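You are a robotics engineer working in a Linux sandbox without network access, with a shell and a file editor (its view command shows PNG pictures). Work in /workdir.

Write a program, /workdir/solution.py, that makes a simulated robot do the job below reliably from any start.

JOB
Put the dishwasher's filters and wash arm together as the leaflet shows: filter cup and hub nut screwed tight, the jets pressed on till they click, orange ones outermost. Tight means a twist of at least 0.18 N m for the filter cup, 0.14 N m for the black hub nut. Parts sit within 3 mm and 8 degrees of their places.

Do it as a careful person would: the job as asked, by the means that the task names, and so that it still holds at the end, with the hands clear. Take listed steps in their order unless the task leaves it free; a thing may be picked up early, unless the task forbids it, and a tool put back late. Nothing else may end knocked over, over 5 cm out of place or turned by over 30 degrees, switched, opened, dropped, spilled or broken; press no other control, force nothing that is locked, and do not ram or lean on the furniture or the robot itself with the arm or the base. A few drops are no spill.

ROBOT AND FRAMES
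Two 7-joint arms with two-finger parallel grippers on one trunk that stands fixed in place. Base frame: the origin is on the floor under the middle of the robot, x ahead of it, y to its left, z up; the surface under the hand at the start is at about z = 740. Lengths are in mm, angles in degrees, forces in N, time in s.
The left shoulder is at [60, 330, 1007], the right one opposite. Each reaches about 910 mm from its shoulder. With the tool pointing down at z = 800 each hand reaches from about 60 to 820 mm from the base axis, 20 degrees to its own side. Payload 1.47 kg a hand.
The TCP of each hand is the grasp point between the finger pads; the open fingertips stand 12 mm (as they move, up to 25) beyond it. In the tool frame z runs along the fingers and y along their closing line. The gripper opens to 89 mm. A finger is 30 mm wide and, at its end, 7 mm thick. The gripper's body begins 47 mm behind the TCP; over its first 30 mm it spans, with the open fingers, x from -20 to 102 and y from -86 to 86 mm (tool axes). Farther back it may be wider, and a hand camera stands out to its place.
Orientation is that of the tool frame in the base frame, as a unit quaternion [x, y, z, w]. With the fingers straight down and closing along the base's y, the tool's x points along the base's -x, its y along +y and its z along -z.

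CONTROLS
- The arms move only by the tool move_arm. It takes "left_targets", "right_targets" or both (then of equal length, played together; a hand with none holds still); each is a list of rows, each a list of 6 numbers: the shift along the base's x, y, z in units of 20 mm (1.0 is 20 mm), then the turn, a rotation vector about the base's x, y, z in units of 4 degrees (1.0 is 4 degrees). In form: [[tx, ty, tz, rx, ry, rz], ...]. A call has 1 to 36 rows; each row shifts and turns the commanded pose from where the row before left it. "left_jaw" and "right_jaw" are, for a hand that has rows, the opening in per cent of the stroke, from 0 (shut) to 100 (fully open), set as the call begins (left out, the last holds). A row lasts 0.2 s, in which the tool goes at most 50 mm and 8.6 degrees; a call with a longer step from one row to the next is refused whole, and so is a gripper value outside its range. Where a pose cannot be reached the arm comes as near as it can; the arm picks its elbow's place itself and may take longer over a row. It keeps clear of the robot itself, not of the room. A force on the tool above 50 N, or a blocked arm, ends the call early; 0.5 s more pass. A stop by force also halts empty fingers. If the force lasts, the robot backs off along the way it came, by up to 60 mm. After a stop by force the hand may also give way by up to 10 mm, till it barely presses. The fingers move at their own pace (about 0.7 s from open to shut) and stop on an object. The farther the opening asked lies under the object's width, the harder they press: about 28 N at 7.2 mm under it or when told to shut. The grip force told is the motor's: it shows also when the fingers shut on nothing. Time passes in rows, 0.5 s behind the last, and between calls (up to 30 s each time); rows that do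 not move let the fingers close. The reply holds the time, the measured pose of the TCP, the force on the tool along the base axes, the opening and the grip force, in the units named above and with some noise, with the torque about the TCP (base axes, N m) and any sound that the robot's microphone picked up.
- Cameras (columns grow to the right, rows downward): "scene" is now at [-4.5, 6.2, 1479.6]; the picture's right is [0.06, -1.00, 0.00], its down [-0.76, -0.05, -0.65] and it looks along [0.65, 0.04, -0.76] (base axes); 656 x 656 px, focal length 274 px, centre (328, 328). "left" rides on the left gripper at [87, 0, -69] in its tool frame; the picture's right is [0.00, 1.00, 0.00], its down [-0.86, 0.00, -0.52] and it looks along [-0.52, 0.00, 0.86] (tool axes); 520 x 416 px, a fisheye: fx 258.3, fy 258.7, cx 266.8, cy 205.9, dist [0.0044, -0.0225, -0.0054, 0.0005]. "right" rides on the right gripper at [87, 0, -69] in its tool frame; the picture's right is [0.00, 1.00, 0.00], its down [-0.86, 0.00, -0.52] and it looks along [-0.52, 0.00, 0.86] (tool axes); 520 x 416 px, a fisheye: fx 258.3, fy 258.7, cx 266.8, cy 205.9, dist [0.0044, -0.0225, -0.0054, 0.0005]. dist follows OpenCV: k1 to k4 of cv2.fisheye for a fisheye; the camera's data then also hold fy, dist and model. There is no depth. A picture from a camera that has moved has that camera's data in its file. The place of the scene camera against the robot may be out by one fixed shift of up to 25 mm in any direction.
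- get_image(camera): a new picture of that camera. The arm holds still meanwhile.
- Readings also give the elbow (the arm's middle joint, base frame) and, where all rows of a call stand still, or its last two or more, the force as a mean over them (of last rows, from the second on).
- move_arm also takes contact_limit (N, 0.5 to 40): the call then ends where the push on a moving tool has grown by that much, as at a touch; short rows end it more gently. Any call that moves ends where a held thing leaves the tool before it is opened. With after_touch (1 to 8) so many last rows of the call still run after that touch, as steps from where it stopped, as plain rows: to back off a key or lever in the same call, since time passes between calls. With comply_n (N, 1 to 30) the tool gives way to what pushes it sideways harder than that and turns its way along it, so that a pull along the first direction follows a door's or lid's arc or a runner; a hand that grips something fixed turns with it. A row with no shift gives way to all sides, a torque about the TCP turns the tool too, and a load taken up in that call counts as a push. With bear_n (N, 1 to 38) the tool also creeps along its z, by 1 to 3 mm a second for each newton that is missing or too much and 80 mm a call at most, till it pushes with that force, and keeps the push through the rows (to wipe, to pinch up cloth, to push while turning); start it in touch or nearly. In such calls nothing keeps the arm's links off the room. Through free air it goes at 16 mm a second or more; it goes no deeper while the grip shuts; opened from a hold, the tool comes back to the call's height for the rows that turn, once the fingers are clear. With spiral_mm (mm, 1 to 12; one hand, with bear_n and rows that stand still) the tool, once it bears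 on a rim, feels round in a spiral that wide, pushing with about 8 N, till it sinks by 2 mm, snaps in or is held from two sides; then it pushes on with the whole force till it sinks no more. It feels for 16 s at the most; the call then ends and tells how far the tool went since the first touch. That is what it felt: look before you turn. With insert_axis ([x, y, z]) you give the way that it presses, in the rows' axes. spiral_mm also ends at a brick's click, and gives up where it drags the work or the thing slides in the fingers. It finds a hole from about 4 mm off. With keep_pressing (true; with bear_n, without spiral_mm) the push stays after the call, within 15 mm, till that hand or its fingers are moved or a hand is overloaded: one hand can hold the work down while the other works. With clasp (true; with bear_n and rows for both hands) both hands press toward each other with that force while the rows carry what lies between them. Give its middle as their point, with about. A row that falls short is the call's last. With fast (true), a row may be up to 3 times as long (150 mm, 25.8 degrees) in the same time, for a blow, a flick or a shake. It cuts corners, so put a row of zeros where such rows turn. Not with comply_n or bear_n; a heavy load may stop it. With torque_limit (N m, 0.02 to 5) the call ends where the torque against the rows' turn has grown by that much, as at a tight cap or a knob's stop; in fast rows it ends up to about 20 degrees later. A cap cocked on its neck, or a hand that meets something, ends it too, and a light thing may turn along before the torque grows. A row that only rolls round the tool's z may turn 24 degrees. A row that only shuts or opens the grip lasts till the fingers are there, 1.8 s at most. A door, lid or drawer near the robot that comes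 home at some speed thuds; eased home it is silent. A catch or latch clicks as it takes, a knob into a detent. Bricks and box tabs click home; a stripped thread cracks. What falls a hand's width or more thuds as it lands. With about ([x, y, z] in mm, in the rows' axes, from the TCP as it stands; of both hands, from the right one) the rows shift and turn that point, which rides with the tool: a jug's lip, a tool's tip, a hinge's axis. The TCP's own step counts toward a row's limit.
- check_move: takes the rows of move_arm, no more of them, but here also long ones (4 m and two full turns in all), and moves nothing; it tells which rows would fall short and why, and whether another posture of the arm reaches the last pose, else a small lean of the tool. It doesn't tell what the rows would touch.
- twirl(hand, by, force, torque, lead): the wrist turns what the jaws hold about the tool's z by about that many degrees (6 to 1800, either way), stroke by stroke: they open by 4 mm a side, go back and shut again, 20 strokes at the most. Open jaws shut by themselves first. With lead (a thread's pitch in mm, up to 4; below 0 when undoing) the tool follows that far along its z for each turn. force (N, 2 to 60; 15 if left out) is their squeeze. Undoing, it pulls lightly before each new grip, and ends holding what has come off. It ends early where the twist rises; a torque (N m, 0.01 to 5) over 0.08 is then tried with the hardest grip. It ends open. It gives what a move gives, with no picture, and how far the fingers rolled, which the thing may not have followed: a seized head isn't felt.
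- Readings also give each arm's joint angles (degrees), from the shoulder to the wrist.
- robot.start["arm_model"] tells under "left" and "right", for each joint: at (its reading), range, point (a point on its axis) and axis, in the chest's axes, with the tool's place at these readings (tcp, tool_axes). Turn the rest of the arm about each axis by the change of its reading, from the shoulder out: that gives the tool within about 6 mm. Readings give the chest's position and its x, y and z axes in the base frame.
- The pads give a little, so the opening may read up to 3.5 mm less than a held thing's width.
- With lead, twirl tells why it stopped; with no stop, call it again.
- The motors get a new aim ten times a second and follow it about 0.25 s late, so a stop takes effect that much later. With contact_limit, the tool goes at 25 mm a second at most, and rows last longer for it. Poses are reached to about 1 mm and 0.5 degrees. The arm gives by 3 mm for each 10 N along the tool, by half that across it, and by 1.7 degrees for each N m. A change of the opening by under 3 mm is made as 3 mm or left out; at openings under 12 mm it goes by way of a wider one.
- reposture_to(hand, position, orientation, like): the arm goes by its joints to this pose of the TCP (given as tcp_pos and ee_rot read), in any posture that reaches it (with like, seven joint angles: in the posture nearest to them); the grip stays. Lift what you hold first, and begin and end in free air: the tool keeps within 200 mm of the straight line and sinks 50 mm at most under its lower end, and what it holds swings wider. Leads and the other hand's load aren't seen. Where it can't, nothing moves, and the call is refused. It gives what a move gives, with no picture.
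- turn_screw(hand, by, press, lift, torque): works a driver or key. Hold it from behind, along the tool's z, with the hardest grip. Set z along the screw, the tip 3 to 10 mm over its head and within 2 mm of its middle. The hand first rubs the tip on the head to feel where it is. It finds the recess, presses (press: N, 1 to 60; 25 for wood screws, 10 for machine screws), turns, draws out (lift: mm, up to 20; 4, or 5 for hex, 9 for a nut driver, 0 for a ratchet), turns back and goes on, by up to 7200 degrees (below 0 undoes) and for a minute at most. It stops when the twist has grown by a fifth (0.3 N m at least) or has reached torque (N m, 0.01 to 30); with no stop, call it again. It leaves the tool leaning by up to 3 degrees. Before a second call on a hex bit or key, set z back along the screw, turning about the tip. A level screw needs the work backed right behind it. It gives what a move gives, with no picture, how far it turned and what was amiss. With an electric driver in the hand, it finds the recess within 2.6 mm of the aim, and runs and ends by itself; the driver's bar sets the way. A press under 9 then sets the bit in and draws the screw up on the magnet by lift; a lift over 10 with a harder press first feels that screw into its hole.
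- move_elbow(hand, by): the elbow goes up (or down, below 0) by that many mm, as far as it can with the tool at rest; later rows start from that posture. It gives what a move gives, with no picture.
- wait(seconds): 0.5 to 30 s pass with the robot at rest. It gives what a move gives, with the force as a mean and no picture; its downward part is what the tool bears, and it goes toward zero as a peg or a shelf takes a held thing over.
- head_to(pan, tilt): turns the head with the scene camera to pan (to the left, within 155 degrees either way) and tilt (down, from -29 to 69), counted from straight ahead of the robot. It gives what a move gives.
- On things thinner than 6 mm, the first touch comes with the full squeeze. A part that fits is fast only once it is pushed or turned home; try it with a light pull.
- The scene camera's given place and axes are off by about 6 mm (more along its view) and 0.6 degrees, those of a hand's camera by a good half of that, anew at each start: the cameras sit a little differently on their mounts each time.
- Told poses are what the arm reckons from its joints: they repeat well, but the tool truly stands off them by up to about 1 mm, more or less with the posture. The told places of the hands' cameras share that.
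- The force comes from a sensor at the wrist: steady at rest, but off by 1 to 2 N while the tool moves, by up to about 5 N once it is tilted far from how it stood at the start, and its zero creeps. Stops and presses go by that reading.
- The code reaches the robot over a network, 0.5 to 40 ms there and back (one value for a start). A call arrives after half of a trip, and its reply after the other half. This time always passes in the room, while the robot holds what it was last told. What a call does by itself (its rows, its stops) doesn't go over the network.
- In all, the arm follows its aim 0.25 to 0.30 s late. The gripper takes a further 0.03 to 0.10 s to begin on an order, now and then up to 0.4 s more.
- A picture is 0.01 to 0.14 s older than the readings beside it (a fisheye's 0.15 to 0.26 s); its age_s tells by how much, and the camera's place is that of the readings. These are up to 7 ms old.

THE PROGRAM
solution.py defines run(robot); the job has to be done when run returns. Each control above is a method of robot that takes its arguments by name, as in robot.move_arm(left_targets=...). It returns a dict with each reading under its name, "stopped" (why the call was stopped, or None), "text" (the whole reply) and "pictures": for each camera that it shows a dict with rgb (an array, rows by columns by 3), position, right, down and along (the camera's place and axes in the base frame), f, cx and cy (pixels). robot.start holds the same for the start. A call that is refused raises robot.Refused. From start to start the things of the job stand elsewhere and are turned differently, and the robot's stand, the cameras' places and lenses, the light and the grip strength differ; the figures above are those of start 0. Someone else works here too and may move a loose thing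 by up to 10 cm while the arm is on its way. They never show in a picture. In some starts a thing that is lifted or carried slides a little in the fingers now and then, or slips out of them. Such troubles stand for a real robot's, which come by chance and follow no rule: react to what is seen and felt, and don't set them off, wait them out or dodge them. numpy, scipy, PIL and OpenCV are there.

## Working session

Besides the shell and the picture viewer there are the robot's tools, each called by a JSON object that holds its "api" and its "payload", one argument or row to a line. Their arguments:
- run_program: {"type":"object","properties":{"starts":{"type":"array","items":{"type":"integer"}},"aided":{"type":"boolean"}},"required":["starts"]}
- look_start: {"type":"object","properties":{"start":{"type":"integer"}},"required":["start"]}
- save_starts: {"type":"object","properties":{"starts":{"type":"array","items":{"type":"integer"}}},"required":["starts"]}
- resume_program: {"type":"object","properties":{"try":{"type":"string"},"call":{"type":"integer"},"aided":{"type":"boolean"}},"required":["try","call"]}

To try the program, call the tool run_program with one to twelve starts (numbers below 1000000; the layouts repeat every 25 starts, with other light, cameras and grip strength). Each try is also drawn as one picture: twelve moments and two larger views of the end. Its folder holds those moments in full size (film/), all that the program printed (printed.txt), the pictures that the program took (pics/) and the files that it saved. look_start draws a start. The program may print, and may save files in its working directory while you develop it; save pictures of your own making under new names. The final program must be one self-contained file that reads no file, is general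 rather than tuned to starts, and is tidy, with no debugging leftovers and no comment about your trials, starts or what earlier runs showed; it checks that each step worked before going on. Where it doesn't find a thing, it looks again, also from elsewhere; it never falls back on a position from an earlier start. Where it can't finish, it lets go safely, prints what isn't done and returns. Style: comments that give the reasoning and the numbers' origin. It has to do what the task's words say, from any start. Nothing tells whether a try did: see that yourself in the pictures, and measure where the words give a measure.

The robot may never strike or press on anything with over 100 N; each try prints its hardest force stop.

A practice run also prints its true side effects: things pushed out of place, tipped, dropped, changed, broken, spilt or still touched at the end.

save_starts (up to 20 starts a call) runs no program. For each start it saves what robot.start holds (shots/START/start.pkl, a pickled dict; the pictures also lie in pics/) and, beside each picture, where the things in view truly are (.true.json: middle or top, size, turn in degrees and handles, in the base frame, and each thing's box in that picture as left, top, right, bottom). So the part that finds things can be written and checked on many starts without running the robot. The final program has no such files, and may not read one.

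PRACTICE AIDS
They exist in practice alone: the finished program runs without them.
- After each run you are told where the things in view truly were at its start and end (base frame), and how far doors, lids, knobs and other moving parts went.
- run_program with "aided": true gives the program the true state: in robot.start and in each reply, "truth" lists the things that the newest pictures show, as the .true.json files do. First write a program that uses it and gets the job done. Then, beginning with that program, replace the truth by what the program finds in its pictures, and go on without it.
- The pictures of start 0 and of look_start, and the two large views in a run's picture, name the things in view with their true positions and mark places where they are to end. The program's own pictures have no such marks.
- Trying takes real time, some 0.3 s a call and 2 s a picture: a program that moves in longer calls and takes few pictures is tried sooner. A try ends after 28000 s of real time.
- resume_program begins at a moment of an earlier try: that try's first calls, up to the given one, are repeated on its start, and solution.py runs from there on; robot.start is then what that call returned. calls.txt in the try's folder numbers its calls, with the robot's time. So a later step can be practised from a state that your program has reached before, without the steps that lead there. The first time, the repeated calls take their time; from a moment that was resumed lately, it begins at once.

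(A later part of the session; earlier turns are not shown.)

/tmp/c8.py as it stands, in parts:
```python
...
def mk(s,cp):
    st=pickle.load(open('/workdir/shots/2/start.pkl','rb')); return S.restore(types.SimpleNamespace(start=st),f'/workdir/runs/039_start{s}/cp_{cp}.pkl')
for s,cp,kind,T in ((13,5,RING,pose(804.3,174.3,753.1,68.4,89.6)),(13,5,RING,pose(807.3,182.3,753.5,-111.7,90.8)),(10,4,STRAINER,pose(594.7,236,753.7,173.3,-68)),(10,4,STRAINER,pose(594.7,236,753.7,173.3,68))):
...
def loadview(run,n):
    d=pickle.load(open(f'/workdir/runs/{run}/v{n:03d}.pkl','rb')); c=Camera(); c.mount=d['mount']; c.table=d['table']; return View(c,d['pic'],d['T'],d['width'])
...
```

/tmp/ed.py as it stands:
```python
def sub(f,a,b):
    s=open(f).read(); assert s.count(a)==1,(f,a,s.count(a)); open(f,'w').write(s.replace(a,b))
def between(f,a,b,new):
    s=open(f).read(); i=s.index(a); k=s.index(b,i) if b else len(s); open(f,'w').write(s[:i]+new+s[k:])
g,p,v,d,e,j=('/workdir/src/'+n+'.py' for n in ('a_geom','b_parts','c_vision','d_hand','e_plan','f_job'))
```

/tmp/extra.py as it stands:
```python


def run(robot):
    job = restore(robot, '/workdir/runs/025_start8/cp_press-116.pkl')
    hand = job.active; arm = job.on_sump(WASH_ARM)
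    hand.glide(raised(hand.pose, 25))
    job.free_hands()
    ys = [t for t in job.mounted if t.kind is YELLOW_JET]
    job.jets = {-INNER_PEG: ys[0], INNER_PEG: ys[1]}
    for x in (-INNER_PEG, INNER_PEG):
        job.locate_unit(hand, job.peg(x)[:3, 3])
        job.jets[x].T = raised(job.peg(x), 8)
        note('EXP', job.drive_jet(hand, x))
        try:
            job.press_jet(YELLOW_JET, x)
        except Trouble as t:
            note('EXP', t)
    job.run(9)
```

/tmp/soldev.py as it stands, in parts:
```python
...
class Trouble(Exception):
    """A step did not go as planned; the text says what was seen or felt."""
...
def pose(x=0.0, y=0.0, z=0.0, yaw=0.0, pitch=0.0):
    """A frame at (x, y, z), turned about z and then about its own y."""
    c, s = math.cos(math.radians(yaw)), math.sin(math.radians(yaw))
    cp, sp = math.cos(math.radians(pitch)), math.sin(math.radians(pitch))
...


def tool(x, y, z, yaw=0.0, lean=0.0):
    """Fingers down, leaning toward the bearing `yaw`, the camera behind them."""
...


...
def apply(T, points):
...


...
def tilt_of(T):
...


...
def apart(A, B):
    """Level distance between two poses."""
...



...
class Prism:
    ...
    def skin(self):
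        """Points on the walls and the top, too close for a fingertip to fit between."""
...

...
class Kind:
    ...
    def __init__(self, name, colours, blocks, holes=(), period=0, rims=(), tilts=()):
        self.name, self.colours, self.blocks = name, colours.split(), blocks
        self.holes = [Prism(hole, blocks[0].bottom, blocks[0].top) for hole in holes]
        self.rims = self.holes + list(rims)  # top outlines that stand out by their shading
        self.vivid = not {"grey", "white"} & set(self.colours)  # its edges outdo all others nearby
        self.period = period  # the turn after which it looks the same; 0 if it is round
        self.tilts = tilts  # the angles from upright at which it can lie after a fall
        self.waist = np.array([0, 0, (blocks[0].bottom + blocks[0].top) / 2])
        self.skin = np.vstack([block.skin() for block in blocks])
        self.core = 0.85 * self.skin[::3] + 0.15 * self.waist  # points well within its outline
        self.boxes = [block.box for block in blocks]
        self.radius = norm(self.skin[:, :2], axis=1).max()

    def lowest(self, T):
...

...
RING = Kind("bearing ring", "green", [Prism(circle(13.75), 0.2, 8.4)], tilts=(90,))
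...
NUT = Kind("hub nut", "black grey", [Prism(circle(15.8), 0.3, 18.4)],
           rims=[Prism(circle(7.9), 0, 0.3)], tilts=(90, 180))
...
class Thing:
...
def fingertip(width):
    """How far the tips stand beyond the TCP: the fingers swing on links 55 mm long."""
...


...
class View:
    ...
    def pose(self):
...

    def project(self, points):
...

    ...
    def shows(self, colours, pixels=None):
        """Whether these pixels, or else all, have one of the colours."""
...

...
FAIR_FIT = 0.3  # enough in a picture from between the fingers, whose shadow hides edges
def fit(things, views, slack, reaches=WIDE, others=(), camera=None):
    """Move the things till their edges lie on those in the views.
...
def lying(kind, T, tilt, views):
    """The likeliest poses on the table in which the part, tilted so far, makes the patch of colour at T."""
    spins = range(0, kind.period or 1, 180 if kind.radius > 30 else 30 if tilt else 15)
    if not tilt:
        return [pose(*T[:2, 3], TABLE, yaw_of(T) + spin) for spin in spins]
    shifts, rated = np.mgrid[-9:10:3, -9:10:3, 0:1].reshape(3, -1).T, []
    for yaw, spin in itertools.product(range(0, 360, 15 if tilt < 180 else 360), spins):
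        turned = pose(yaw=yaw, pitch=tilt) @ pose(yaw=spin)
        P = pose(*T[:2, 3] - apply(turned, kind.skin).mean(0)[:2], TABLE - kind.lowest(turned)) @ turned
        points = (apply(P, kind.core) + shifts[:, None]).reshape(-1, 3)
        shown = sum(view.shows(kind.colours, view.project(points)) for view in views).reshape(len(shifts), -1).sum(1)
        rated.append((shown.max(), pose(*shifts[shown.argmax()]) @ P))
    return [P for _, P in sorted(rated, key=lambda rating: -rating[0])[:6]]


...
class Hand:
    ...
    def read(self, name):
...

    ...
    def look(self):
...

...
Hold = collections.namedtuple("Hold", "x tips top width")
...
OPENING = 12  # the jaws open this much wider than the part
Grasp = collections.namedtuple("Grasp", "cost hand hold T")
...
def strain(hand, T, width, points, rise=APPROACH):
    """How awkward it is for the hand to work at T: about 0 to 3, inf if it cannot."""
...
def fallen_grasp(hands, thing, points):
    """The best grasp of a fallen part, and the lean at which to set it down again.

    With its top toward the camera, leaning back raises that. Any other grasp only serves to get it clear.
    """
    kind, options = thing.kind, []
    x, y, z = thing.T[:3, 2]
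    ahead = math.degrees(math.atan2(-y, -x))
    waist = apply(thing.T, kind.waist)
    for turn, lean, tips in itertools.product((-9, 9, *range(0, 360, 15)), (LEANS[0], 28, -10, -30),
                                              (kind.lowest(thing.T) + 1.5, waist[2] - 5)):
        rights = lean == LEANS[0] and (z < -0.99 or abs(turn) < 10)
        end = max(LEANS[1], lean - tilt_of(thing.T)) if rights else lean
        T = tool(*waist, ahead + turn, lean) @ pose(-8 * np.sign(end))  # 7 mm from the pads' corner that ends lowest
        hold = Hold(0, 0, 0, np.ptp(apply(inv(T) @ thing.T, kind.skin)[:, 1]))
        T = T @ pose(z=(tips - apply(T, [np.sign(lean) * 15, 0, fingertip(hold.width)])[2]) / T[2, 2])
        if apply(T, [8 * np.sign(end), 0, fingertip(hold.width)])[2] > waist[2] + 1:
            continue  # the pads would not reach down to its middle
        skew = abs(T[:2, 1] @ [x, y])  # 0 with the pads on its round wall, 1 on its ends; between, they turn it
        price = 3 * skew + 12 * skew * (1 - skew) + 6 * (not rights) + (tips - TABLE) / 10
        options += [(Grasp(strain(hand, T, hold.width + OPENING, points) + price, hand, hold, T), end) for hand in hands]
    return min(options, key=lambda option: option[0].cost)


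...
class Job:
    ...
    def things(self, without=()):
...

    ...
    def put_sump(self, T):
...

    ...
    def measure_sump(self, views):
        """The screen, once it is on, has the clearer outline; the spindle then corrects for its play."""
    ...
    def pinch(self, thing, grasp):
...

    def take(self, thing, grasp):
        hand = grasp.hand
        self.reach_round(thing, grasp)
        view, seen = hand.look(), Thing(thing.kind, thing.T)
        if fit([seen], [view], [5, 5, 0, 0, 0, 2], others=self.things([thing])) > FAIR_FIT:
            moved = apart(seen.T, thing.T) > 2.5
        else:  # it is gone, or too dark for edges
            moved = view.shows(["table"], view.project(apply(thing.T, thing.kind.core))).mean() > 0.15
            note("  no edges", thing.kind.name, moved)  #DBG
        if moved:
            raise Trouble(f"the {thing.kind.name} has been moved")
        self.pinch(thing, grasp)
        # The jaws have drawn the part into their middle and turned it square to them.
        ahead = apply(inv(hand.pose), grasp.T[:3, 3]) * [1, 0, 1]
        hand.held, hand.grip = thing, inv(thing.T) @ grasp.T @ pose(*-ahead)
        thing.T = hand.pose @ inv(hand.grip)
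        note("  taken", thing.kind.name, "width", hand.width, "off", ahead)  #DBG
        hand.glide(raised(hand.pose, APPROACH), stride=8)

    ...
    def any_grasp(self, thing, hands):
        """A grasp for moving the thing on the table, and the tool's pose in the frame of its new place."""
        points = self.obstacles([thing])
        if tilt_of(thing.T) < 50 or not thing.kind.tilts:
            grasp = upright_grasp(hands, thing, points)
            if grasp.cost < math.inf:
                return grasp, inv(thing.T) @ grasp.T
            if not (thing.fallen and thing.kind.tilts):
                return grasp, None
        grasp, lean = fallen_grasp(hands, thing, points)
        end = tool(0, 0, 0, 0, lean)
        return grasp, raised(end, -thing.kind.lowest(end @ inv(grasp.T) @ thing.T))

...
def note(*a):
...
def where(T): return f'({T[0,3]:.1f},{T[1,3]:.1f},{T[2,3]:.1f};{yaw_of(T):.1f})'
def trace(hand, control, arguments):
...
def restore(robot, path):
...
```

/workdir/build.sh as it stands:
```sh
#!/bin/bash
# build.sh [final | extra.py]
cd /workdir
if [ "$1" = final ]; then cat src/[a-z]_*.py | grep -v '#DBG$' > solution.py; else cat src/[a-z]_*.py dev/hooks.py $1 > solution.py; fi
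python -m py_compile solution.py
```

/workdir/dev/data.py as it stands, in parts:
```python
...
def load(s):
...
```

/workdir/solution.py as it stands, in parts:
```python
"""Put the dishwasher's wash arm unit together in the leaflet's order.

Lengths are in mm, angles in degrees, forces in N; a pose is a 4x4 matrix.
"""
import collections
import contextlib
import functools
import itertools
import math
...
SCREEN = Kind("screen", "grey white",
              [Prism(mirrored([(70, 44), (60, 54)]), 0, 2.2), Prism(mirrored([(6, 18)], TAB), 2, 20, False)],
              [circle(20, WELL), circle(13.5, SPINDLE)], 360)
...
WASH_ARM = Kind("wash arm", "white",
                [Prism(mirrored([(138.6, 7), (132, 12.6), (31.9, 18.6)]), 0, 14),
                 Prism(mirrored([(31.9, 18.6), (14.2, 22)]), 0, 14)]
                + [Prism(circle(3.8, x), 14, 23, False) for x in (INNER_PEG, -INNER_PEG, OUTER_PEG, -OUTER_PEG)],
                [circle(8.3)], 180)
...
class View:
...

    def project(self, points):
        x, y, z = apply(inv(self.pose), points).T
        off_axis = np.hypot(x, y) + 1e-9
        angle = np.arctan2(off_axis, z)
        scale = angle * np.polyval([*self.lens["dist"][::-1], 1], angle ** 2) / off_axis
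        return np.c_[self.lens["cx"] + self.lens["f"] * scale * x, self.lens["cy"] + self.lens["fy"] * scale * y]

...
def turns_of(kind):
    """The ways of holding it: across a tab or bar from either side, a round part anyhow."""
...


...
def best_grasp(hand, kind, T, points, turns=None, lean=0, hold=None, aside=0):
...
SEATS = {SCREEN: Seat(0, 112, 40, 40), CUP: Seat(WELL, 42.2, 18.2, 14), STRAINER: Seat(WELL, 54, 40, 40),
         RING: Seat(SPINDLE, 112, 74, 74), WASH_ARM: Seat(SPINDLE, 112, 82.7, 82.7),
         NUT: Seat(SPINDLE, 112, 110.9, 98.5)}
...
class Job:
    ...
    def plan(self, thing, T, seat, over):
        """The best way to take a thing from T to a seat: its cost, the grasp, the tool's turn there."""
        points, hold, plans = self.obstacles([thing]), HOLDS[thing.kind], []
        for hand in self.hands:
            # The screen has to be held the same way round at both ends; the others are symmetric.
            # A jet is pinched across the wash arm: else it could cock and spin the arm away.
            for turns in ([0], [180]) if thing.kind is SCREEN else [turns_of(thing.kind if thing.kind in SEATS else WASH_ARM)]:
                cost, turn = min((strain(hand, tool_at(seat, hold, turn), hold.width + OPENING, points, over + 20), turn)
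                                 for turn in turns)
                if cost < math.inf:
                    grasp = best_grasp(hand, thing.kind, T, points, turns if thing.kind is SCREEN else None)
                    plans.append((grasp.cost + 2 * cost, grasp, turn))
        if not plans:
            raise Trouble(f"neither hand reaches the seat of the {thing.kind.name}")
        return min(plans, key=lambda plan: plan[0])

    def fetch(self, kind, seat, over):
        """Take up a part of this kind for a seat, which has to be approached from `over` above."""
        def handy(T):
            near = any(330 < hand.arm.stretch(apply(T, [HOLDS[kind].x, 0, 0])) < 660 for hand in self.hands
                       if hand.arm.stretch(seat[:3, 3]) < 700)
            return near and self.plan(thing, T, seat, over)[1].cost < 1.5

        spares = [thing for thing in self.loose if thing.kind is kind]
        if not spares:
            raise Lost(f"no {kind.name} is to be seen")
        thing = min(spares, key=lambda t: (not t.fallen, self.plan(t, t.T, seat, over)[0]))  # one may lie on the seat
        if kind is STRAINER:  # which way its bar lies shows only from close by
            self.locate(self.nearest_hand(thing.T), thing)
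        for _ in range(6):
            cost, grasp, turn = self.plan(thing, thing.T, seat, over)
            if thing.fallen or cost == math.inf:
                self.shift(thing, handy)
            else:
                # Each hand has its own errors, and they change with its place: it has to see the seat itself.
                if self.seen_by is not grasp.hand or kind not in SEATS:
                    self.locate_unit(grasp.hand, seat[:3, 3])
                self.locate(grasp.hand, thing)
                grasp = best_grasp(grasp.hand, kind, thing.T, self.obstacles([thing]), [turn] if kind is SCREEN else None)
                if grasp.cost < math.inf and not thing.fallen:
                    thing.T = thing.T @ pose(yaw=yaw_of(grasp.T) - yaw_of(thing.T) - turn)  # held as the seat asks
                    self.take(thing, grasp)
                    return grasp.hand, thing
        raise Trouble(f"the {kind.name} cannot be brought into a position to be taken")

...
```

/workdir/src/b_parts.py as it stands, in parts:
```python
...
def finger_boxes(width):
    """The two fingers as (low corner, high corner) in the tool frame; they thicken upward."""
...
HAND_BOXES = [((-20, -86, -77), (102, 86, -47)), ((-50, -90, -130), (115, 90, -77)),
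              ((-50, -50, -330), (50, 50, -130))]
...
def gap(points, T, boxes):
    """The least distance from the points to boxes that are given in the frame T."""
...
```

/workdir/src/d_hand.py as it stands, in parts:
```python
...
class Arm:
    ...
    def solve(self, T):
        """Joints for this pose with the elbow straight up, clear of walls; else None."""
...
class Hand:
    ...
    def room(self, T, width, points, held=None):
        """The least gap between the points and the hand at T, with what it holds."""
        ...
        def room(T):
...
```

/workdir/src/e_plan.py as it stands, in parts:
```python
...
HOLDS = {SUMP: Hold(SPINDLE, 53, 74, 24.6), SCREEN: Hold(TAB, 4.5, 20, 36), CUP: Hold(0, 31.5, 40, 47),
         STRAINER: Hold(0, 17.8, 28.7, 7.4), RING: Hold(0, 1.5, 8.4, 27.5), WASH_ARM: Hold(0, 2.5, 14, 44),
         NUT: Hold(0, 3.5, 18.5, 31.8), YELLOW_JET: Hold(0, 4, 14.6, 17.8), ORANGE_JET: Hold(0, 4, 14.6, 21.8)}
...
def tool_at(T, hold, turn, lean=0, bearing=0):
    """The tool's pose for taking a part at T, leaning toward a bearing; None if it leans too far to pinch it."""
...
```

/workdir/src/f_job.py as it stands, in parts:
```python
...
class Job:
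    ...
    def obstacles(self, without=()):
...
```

```bash
cd /workdir; cat > /tmp/e9.py <<'E'
exec(open('/tmp/ed.py').read())
between(e,'''        T = tool(*waist, ahead + turn, lean) @ pose(-8''','''        skew = abs''','''        aside = 8 * np.sign(end)  # it is held 7 mm from the corner of the pads that will end lowest
        T = tool(*waist, ahead + turn, lean) @ pose(-aside)
        hold = Hold(0, 0, 0, np.ptp(apply(inv(T) @ thing.T, kind.skin)[:, 1]))
        corner, edge = apply(T, [(along, 0, fingertip(hold.width)) for along in (15 * np.sign(lean), aside)])[:, 2]
        if tips + edge - corner > waist[2] + 1:
            continue  # the pads would not reach down to its middle
        T = T @ pose(z=(tips - corner) / T[2, 2])
''')
sub(e,'''        options += [(Grasp(strain(hand, T, hold.width + OPENING, points) + price, hand, hold, T), end) for hand in hands]
''','''        for hand in hands:
            options.append((Grasp(strain(hand, T, hold.width + OPENING, points) + price, hand, hold, T), end))
''')
E
python /tmp/e9.py; ./build.sh; cp solution.py /tmp/soldev.py; ./build.sh final; python - <<'E'
import re,glob,math,collections
h=collections.Counter()
for f in glob.glob('/workdir/runs/03[3-9]*/log.txt')+glob.glob('/workdir/runs/040*/log.txt'):
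    for l in open(f):
        m=re.search(r'  sump .*spindle \[\s*(\S+)\s+(\S+)',l)
        if m: s=tuple(map(float,m.groups()))
        m=re.search(r'  arm \S+ \(([^,]+),([^,]+),',l)
        if m: h[int(math.dist(s,tuple(map(float,m.groups())))*2)/2]+=1
print(sorted(h.items()))
E
cat >> /tmp/c8.py <<'E'
st=pickle.load(open('/workdir/shots/2/start.pkl','rb'))
job=S.restore(types.SimpleNamespace(start=st),'/workdir/runs/040_start19/cp_5.pkl'); t=next(t for t in job.loose if t.kind is RING)
for xy in (639.6,213.4),(641,209.3):
    t.T=pose(*xy,782.4); g,grip=job.any_grasp(t,job.hands); print('ring',g.cost,g.hand.name,where(g.T),180-tilt_of(g.T),apply(inv(g.T),t.middle))
job=S.restore(types.SimpleNamespace(start=st),'/workdir/runs/040_start15/cp_7.pkl')
vs=[loadview('040_start15',n) for n in (230,231,232)]
for dx in (0,7.5,-7.5,3):
    T0=job.sump.T; job.put_sump(T0@pose(dx)); print(dx,where(job.measure_sump(vs))); job.put_sump(T0)
job=S.restore(types.SimpleNamespace(start=st),'/workdir/runs/040_start17/cp_7.pkl')
import re
L=open('/workdir/runs/040_start17/trace.txt').read().split('\n')
for i,l in enumerate(L):
    if 'measure hub nut 1 0.[12]'[:-4] in l:
        v=loadview('040_start17',int(L[i-1].split()[1])); T=pose(594.9,-125.7,755.6,-61.5,87)
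        print(l.split()[5],[round(v.shows(["table"],v.project(apply(pose(dx)@T,NUT.core))).mean(),2) for dx in (0,8,15,40)],end=' ')
E
python /tmp/c8.py 2>&1 | sed 's/np.float64//g'; awk 'length>120{print FILENAME":"FNR": "length}' solution.py | wc -l
```

```text
[(0.0, 31), (0.5, 21), (1.0, 7), (1.5, 1), (6.5, 1), (7.5, 2)]
bearing ring [806.13 178.69 753.22] 12.880506712127966 left (801.1,178.9,777.5;173.4) 30.0 15.0723611504129 0.3
bearing ring [805.46 177.91 753.52] 12.910157386618245 left (800.9,178.9,777.8;173.3) 30.0 15.071782102117105 0.3
strainer [607.6  234.53 758.92] 10.041289505697268 left (609.4,240.8,768.5;-96.7) 10.000000000000028 37.3118403940287 0.7
strainer [581.83 237.56 758.96] 9.772828045745678 left (581.6,244.1,768.5;-96.7) 10.000000000000028 37.3118403940287 0.6
0.4224137931034483 (418.1,15.3,825.3;-59.0) 1.2074182697257333e-06 [ 1.79 -0.09  2.3   0.   -0.    0.38] 0.11891388893127441
0.8859649122807017 (417.0,16.0,823.4;-58.1) 4.385366591221082 [ 0.62 -0.68  0.48  2.6  -3.53  1.17] 3.992224931716919
ring inf left (635.9,214.0,811.4;171.0) 10.000000000000028 [ 7.85  0.1  23.25]
ring inf left (637.3,209.9,811.4;171.0) 10.000000000000028 [ 7.85  0.1  23.25]
0 (496.6,-8.1,740.4;-133.9)
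7.5 (496.7,-8.1,740.3;-133.9)
-7.5 (496.7,-8.1,740.2;-133.9)
3 (496.6,-8.1,740.3;-133.9)
0.64 [(0.0), (0.0), (0.0), (0.0)] 0.25 [(0.5), (0.42), (0.31), (0.11)] 0.28 [(0.53), (0.31), (0.28), (0.08)] 0.28 [(0.53), (0.39), (0.33), (0.14)] 0.18 [(0.53), (0.36), (0.28), (0.14)] 0.25 [(0.53), (0.39), (0.22), (0.17)] 0.35 [(0.5), (0.33), (0.28), (0.06)] 0.20 [(0.33), (0.28), (0.06), (0.17)] 6
```

```bash
cd /workdir; cat runs/03[3-9]*/log.txt runs/040*/log.txt | grep -E "measure [a-z ]+ 1 " | sed -E 's/.*measure ([a-z ]+) 1 ([0-9.]+).*/\1:\2/' | sort -t: -k1,1 -k2,2n | awk -F: '{n[$1]++; if(n[$1]<=9) a[$1]=a[$1]" "$2} END{for(k in a) print k,n[k],a[k]}'; cat > /tmp/c11.py <<'E'
exec(open('/tmp/c8.py').read().split('for s,cp,kind')[0])
st=pickle.load(open('/workdir/shots/2/start.pkl','rb'))
job=S.restore(types.SimpleNamespace(start=st),'/workdir/runs/040_start19/cp_5.pkl'); t=next(t for t in job.loose if t.kind is RING)
t.T=pose(639.6,213.4,782.4); pts=job.obstacles([t]); h=job.hands[0]; print(apply(inv(job.sump.T),t.T[:3,3]))
for op in (12,6):
    r=[(round(float(h.room(tool_at(t.T,HOLDS[RING],turn)@pose(a),27.5+op,pts)),1),turn,a,h.arm.solve(tool_at(t.T,HOLDS[RING],turn)) is not None) for turn in range(0,360,15) for a in (0,6,-6,10,-10)]
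    print(sorted(r)[::-1][:5])
P=tool_at(t.T,HOLDS[RING],r[0][1]); 
for turn in range(0,360,45):
    P=tool_at(t.T,HOLDS[RING],turn); print(turn,[round(float(gap(pts,P,[b])),1) for b in finger_boxes(39.5)+HAND_BOXES[:1]])
E
python /tmp/c11.py
```

```text
hub nut 81  0.18 0.20 0.24 0.25 0.25 0.28 0.28 0.35 0.38
sump 14  0.63 0.65 0.69 0.71 0.72 0.74 0.75 0.76 0.77
screen 51  0.08 0.08 0.18 0.63 0.75 0.75 0.77 0.79 0.79
strainer 37  0.58 0.59 0.60 0.61 0.68 0.70 0.71 0.74 0.74
filter cup 43  0.40 0.59 0.59 0.60 0.68 0.69 0.69 0.70 0.71
orange jet 43  0.82 0.86 0.90 0.90 0.95 0.95 0.95 0.95 0.95
bearing ring 36  0.00 0.33 0.58 0.58 0.69 0.69 0.69 0.72 0.72
wash arm 35  0.64 0.84 0.84 0.86 0.87 0.87 0.87 0.87 0.87
yellow jet 39  0.00 0.70 0.75 0.76 0.82 0.89 0.90 0.90 0.93
[31.86 37.3  42.31]
[(2.5, 345, 10, False), (2.5, 345, 6, False), (2.5, 345, 0, False), (2.5, 330, 10, True), (2.5, 330, 6, True)]
[(2.0, 345, 10, False), (2.0, 345, 6, False), (2.0, 345, 0, False), (2.0, 330, 10, True), (2.0, 330, 6, True)]
0 [2.5, 13.7, 31.1, 0.1, 0.0, 0.0, 3.9]
45 [2.5, 17.5, 42.7, 0.0, 0.0, 0.0, 3.9]
90 [2.5, 17.5, 39.0, 0.0, 0.0, 3.1, 3.9]
135 [2.5, 17.5, 19.6, 0.0, 0.0, 23.0, 3.9]
180 [0.1, 0.0, 0.0, 2.5, 13.7, 31.1, 3.9]
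225 [0.0, 0.0, 0.0, 2.5, 17.5, 42.7, 3.9]
270 [0.0, 0.0, 3.1, 2.5, 17.5, 39.0, 5.5]
315 [0.0, 0.0, 23.0, 2.5, 17.5, 19.6, 14.6]
```

```bash
cd /workdir; cat runs/03[3-9]*/log.txt runs/040*/log.txt | grep -E "measure hub nut 1 .*,7(39|40)\.[0-9];" | awk '{print $6}' | sort -n | head -8 | tr '\n' ' '; cat > /tmp/e10.py <<'E'
exec(open('/tmp/ed.py').read())
between(j,'''        view, seen = hand.look(), Thing(thing.kind, thing.T)''','''        self.pinch(thing, grasp)
        # The jaws''','''        if not thing.fallen:  # else it may lie in deep shadow, and the jaws' width has to tell
            seen = Thing(thing.kind, thing.T)
            share = fit([seen], [hand.look()], [5, 5, 0, 0, 0, 2], others=self.things([thing]))
            note("  measure", thing.kind.name, 1, share, where(seen.T))  #DBG
            if share < FAIR_FIT or apart(seen.T, thing.T) > 2.5:
                raise Trouble(f"the {thing.kind.name} has been moved")
''')
sub(p,'''        self.core = 0.85 * self.skin[::3] + 0.15 * self.waist  # points well within its outline
''','')
sub(v,'''    shifts, rated = np.mgrid[-9:10:3, -9:10:3, 0:1].reshape(3, -1).T, []
''','''    shifts, rated = np.mgrid[-9:10:3, -9:10:3, 0:1].reshape(3, -1).T, []
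    core = 0.85 * kind.skin[::3] + 0.15 * kind.waist  # well within the outline, if the pose is right
''')
sub(v,'apply(P, kind.core)','apply(P, core)')
sub(j,'''        points = self.obstacles([thing])
        if tilt_of(thing.T) < 50''','''        points = self.obstacles([thing])
        points = points[points[:, 2] > thing.kind.lowest(thing.T) + 1]  # the fingers stay above what it lies on
        if tilt_of(thing.T) < 50''')
E
python /tmp/e10.py; ./build.sh; cp solution.py /tmp/soldev.py; ./build.sh final; python /tmp/c8.py 2>&1 | grep "^ring"; awk 'length>120{print FNR": "$0}' solution.py
```

```text
0.57 0.57 0.62 0.64 0.64 0.64 0.64 0.64 ring 2.124512676501354 left (639.6,213.4,809.0;165.0) 0.0 [-0.06  0.11 21.84]
ring 2.1391321405056973 left (641.0,209.3,809.0;165.0) 0.0 [-0.06  0.11 21.84]
447:             near = min(reach, max(2, round(thing.kind.radius / 3 * view.lens["f"] / norm((view.pose - thing.T)[:3, 3]))))
561:             near = sorted(views, key=lambda view: norm((view.pose - T)[:3, 3]) / (view.is_open(around).mean() + 0.01))[:6]
1109:             share = fit(self.loose, [view for view in views if view.camera is hand.camera], [5, 5, 0, 0, 0, 5], camera=hand.camera)
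1337:             for turns in ([0], [180]) if thing.kind is SCREEN else [turns_of(thing.kind if thing.kind in SEATS else WASH_ARM)]:
1338:                 cost, turn = min((strain(hand, tool_at(seat, hold, turn), hold.width + OPENING, points, over + 20), turn)
1369:                 grasp = best_grasp(grasp.hand, kind, thing.T, self.obstacles([thing]), [turn] if kind is SCREEN else None)
```

```bash
cd /workdir; cat > /tmp/e11.py <<'E'
exec(open('/tmp/ed.py').read())
sub(v,'''            near = min(reach, max(2, round(thing.kind.radius / 3 * view.lens["f"] / norm((view.pose - thing.T)[:3, 3]))))
''','''            near = min(reach, max(2, round(thing.kind.radius / 3 * view.lens["f"] / view.distance(thing.T))))
''')
sub(v,'''key=lambda view: norm((view.pose - T)[:3, 3]) / (view.is_open''','''key=lambda view: view.distance(T) / (view.is_open''')
sub(v,'''    def project(self, points):''','''    def distance(self, T):
        return norm((self.pose - T)[:3, 3])

    def project(self, points):''')
sub(j,'''            share = fit(self.loose, [view for view in views if view.camera is hand.camera], [5, 5, 0, 0, 0, 5], camera=hand.camera)
            note("calibrated", hand.name, share, step''','''            own = [view for view in views if view.camera is hand.camera]
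            fit(self.loose, own, [5, 5, 0, 0, 0, 5], camera=hand.camera)
            note("calibrated", hand.name, step''')
between(j,'''        points, hold, plans = self.obstacles([thing]), HOLDS[thing.kind], []''','''        if not plans:''','''        kind, plans = thing.kind, []
        points, hold = self.obstacles([thing]), HOLDS[kind]
        # A jet is pinched across the wash arm: else it could cock and spin the arm away.
        ways = turns_of(kind if kind in SEATS else WASH_ARM)
        # The screen has to be held the same way round at both ends; the others are symmetric.
        for hand, turns in itertools.product(self.hands, ([0], [180]) if kind is SCREEN else [ways]):
            cost, turn = min((strain(hand, tool_at(seat, hold, turn), hold.width + OPENING, points, over + 20), turn)
                             for turn in turns)
            if cost < math.inf:
                grasp = best_grasp(hand, kind, T, points, turns if kind is SCREEN else None)
                plans.append((grasp.cost + 2 * cost, grasp, turn))
''')
sub(j,'''neither hand reaches the seat of the {thing.kind.name}''','''neither hand reaches the seat of the {kind.name}''')
sub(j,'''                grasp = best_grasp(grasp.hand, kind, thing.T, self.obstacles([thing]), [turn] if kind is SCREEN else None)
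''','''                turns = [turn] if kind is SCREEN else None
                grasp = best_grasp(grasp.hand, kind, thing.T, self.obstacles([thing]), turns)
''')
sub(j,'''        thing = min(spares, key=lambda t: (not t.fallen, self.plan(t, t.T, seat, over)[0]))  # one may lie on the seat
''','''        # A fallen one comes first, as it may lie in the way of the other.
        thing = min(spares, key=lambda t: (not t.fallen, self.plan(t, t.T, seat, over)[0]))
''')
s=open(g).read().rstrip('\n')+'\n'; open(g,'w').write(s)
sub(g,'''"""Put the dishwasher's wash arm unit together in the leaflet's order.

Lengths''','''"""Put the dishwasher's wash arm unit together in the leaflet's order.

The parts are found in the hand cameras' pictures: first by colour, then by fitting the edges of simple
models to pictures from several sides. Each part is measured anew before it is taken, lowered onto its
seat by feel, and looked at afterwards. The cup and the nut are turned till the wrist feels their twist,
the jets pressed till they click. A step that fails is repeated, if need be after a new look at the table.

Lengths''')
E
python /tmp/e11.py; ./build.sh final; awk 'length>120{print FNR": "$0}' solution.py; python - <<'E'
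import ast,re,collections
src=open('/workdir/solution.py').read(); t=ast.parse(src)
names=collections.Counter(re.findall(r'[A-Za-z_]\w*',src))
defs=[n.name for n in ast.walk(t) if isinstance(n,(ast.FunctionDef,ast.ClassDef))]+[x.id for n in t.body if isinstance(n,ast.Assign) for tt in n.targets for x in ast.walk(tt) if isinstance(x,ast.Name)]
print('used once:',[d for d in defs if names[d]<2])
for f in ast.walk(t):
    if isinstance(f,ast.FunctionDef):
        st={x.id for x in ast.walk(f) if isinstance(x,ast.Name) and isinstance(x.ctx,ast.Store)}|{a.arg for a in f.args.args}
        ld={x.id for x in ast.walk(f) if isinstance(x,ast.Name) and isinstance(x.ctx,ast.Load)}
        u=st-ld-{'_','self'}
        if u: print(f.name,'unused',u)
print([m for m in ('collections','contextlib','functools','itertools','math','cdist','ndimage') if names[m]<2], re.findall(r'\n\n\n\n',src))
E
grep -n "#\|\"\"\"" solution.py | grep -i "start\|trial\|run\b\|tried\|earlier\|debug\|test"
```

```text
used once: []
[] []
657:    """The joints of one arm, from the model that the robot gives at the start."""
759:        """Run one control that leads to `aim`; tells whether it was stopped early."""
927:                    with contextlib.suppress(NoWay):  # then it is tried from higher up or farther back
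1399:        """Lower the held part to the tool's pose `goal`. Where it lands on a rim, it is lifted and tried
1414:        """Bring a part onto its seat, or onto the start of its thread, and keep hold of it."""
```

```bash
cd /workdir; ls; wc -l solution.py src/*; cat build.sh; ls runs | tail -20
```

```text
__pycache__
bak
build.sh
dev
lay.py
log.txt
pics
runs
shots
solution.py
src
start0
trace.txt
  1705 solution.py
    96 src/a_geom.py
   218 src/b_parts.py
   328 src/c_vision.py
   296 src/d_hand.py
   109 src/e_plan.py
   685 src/f_job.py
  3437 total
#!/bin/bash
# build.sh [final | extra.py]
cd /workdir
if [ "$1" = final ]; then cat src/[a-z]_*.py | grep -v '#DBG$' > solution.py; else cat src/[a-z]_*.py dev/hooks.py $1 > solution.py; fi
python -m py_compile solution.py
036_start32
036_start35
036_start36
036_start38
036_start8
037_start1
037_start10
037_start2
037_start8
038_start41
038_start42
038_start44
039_start10
039_start13
039_start15
039_start2
040_start15
040_start16
040_start17
040_start19
```

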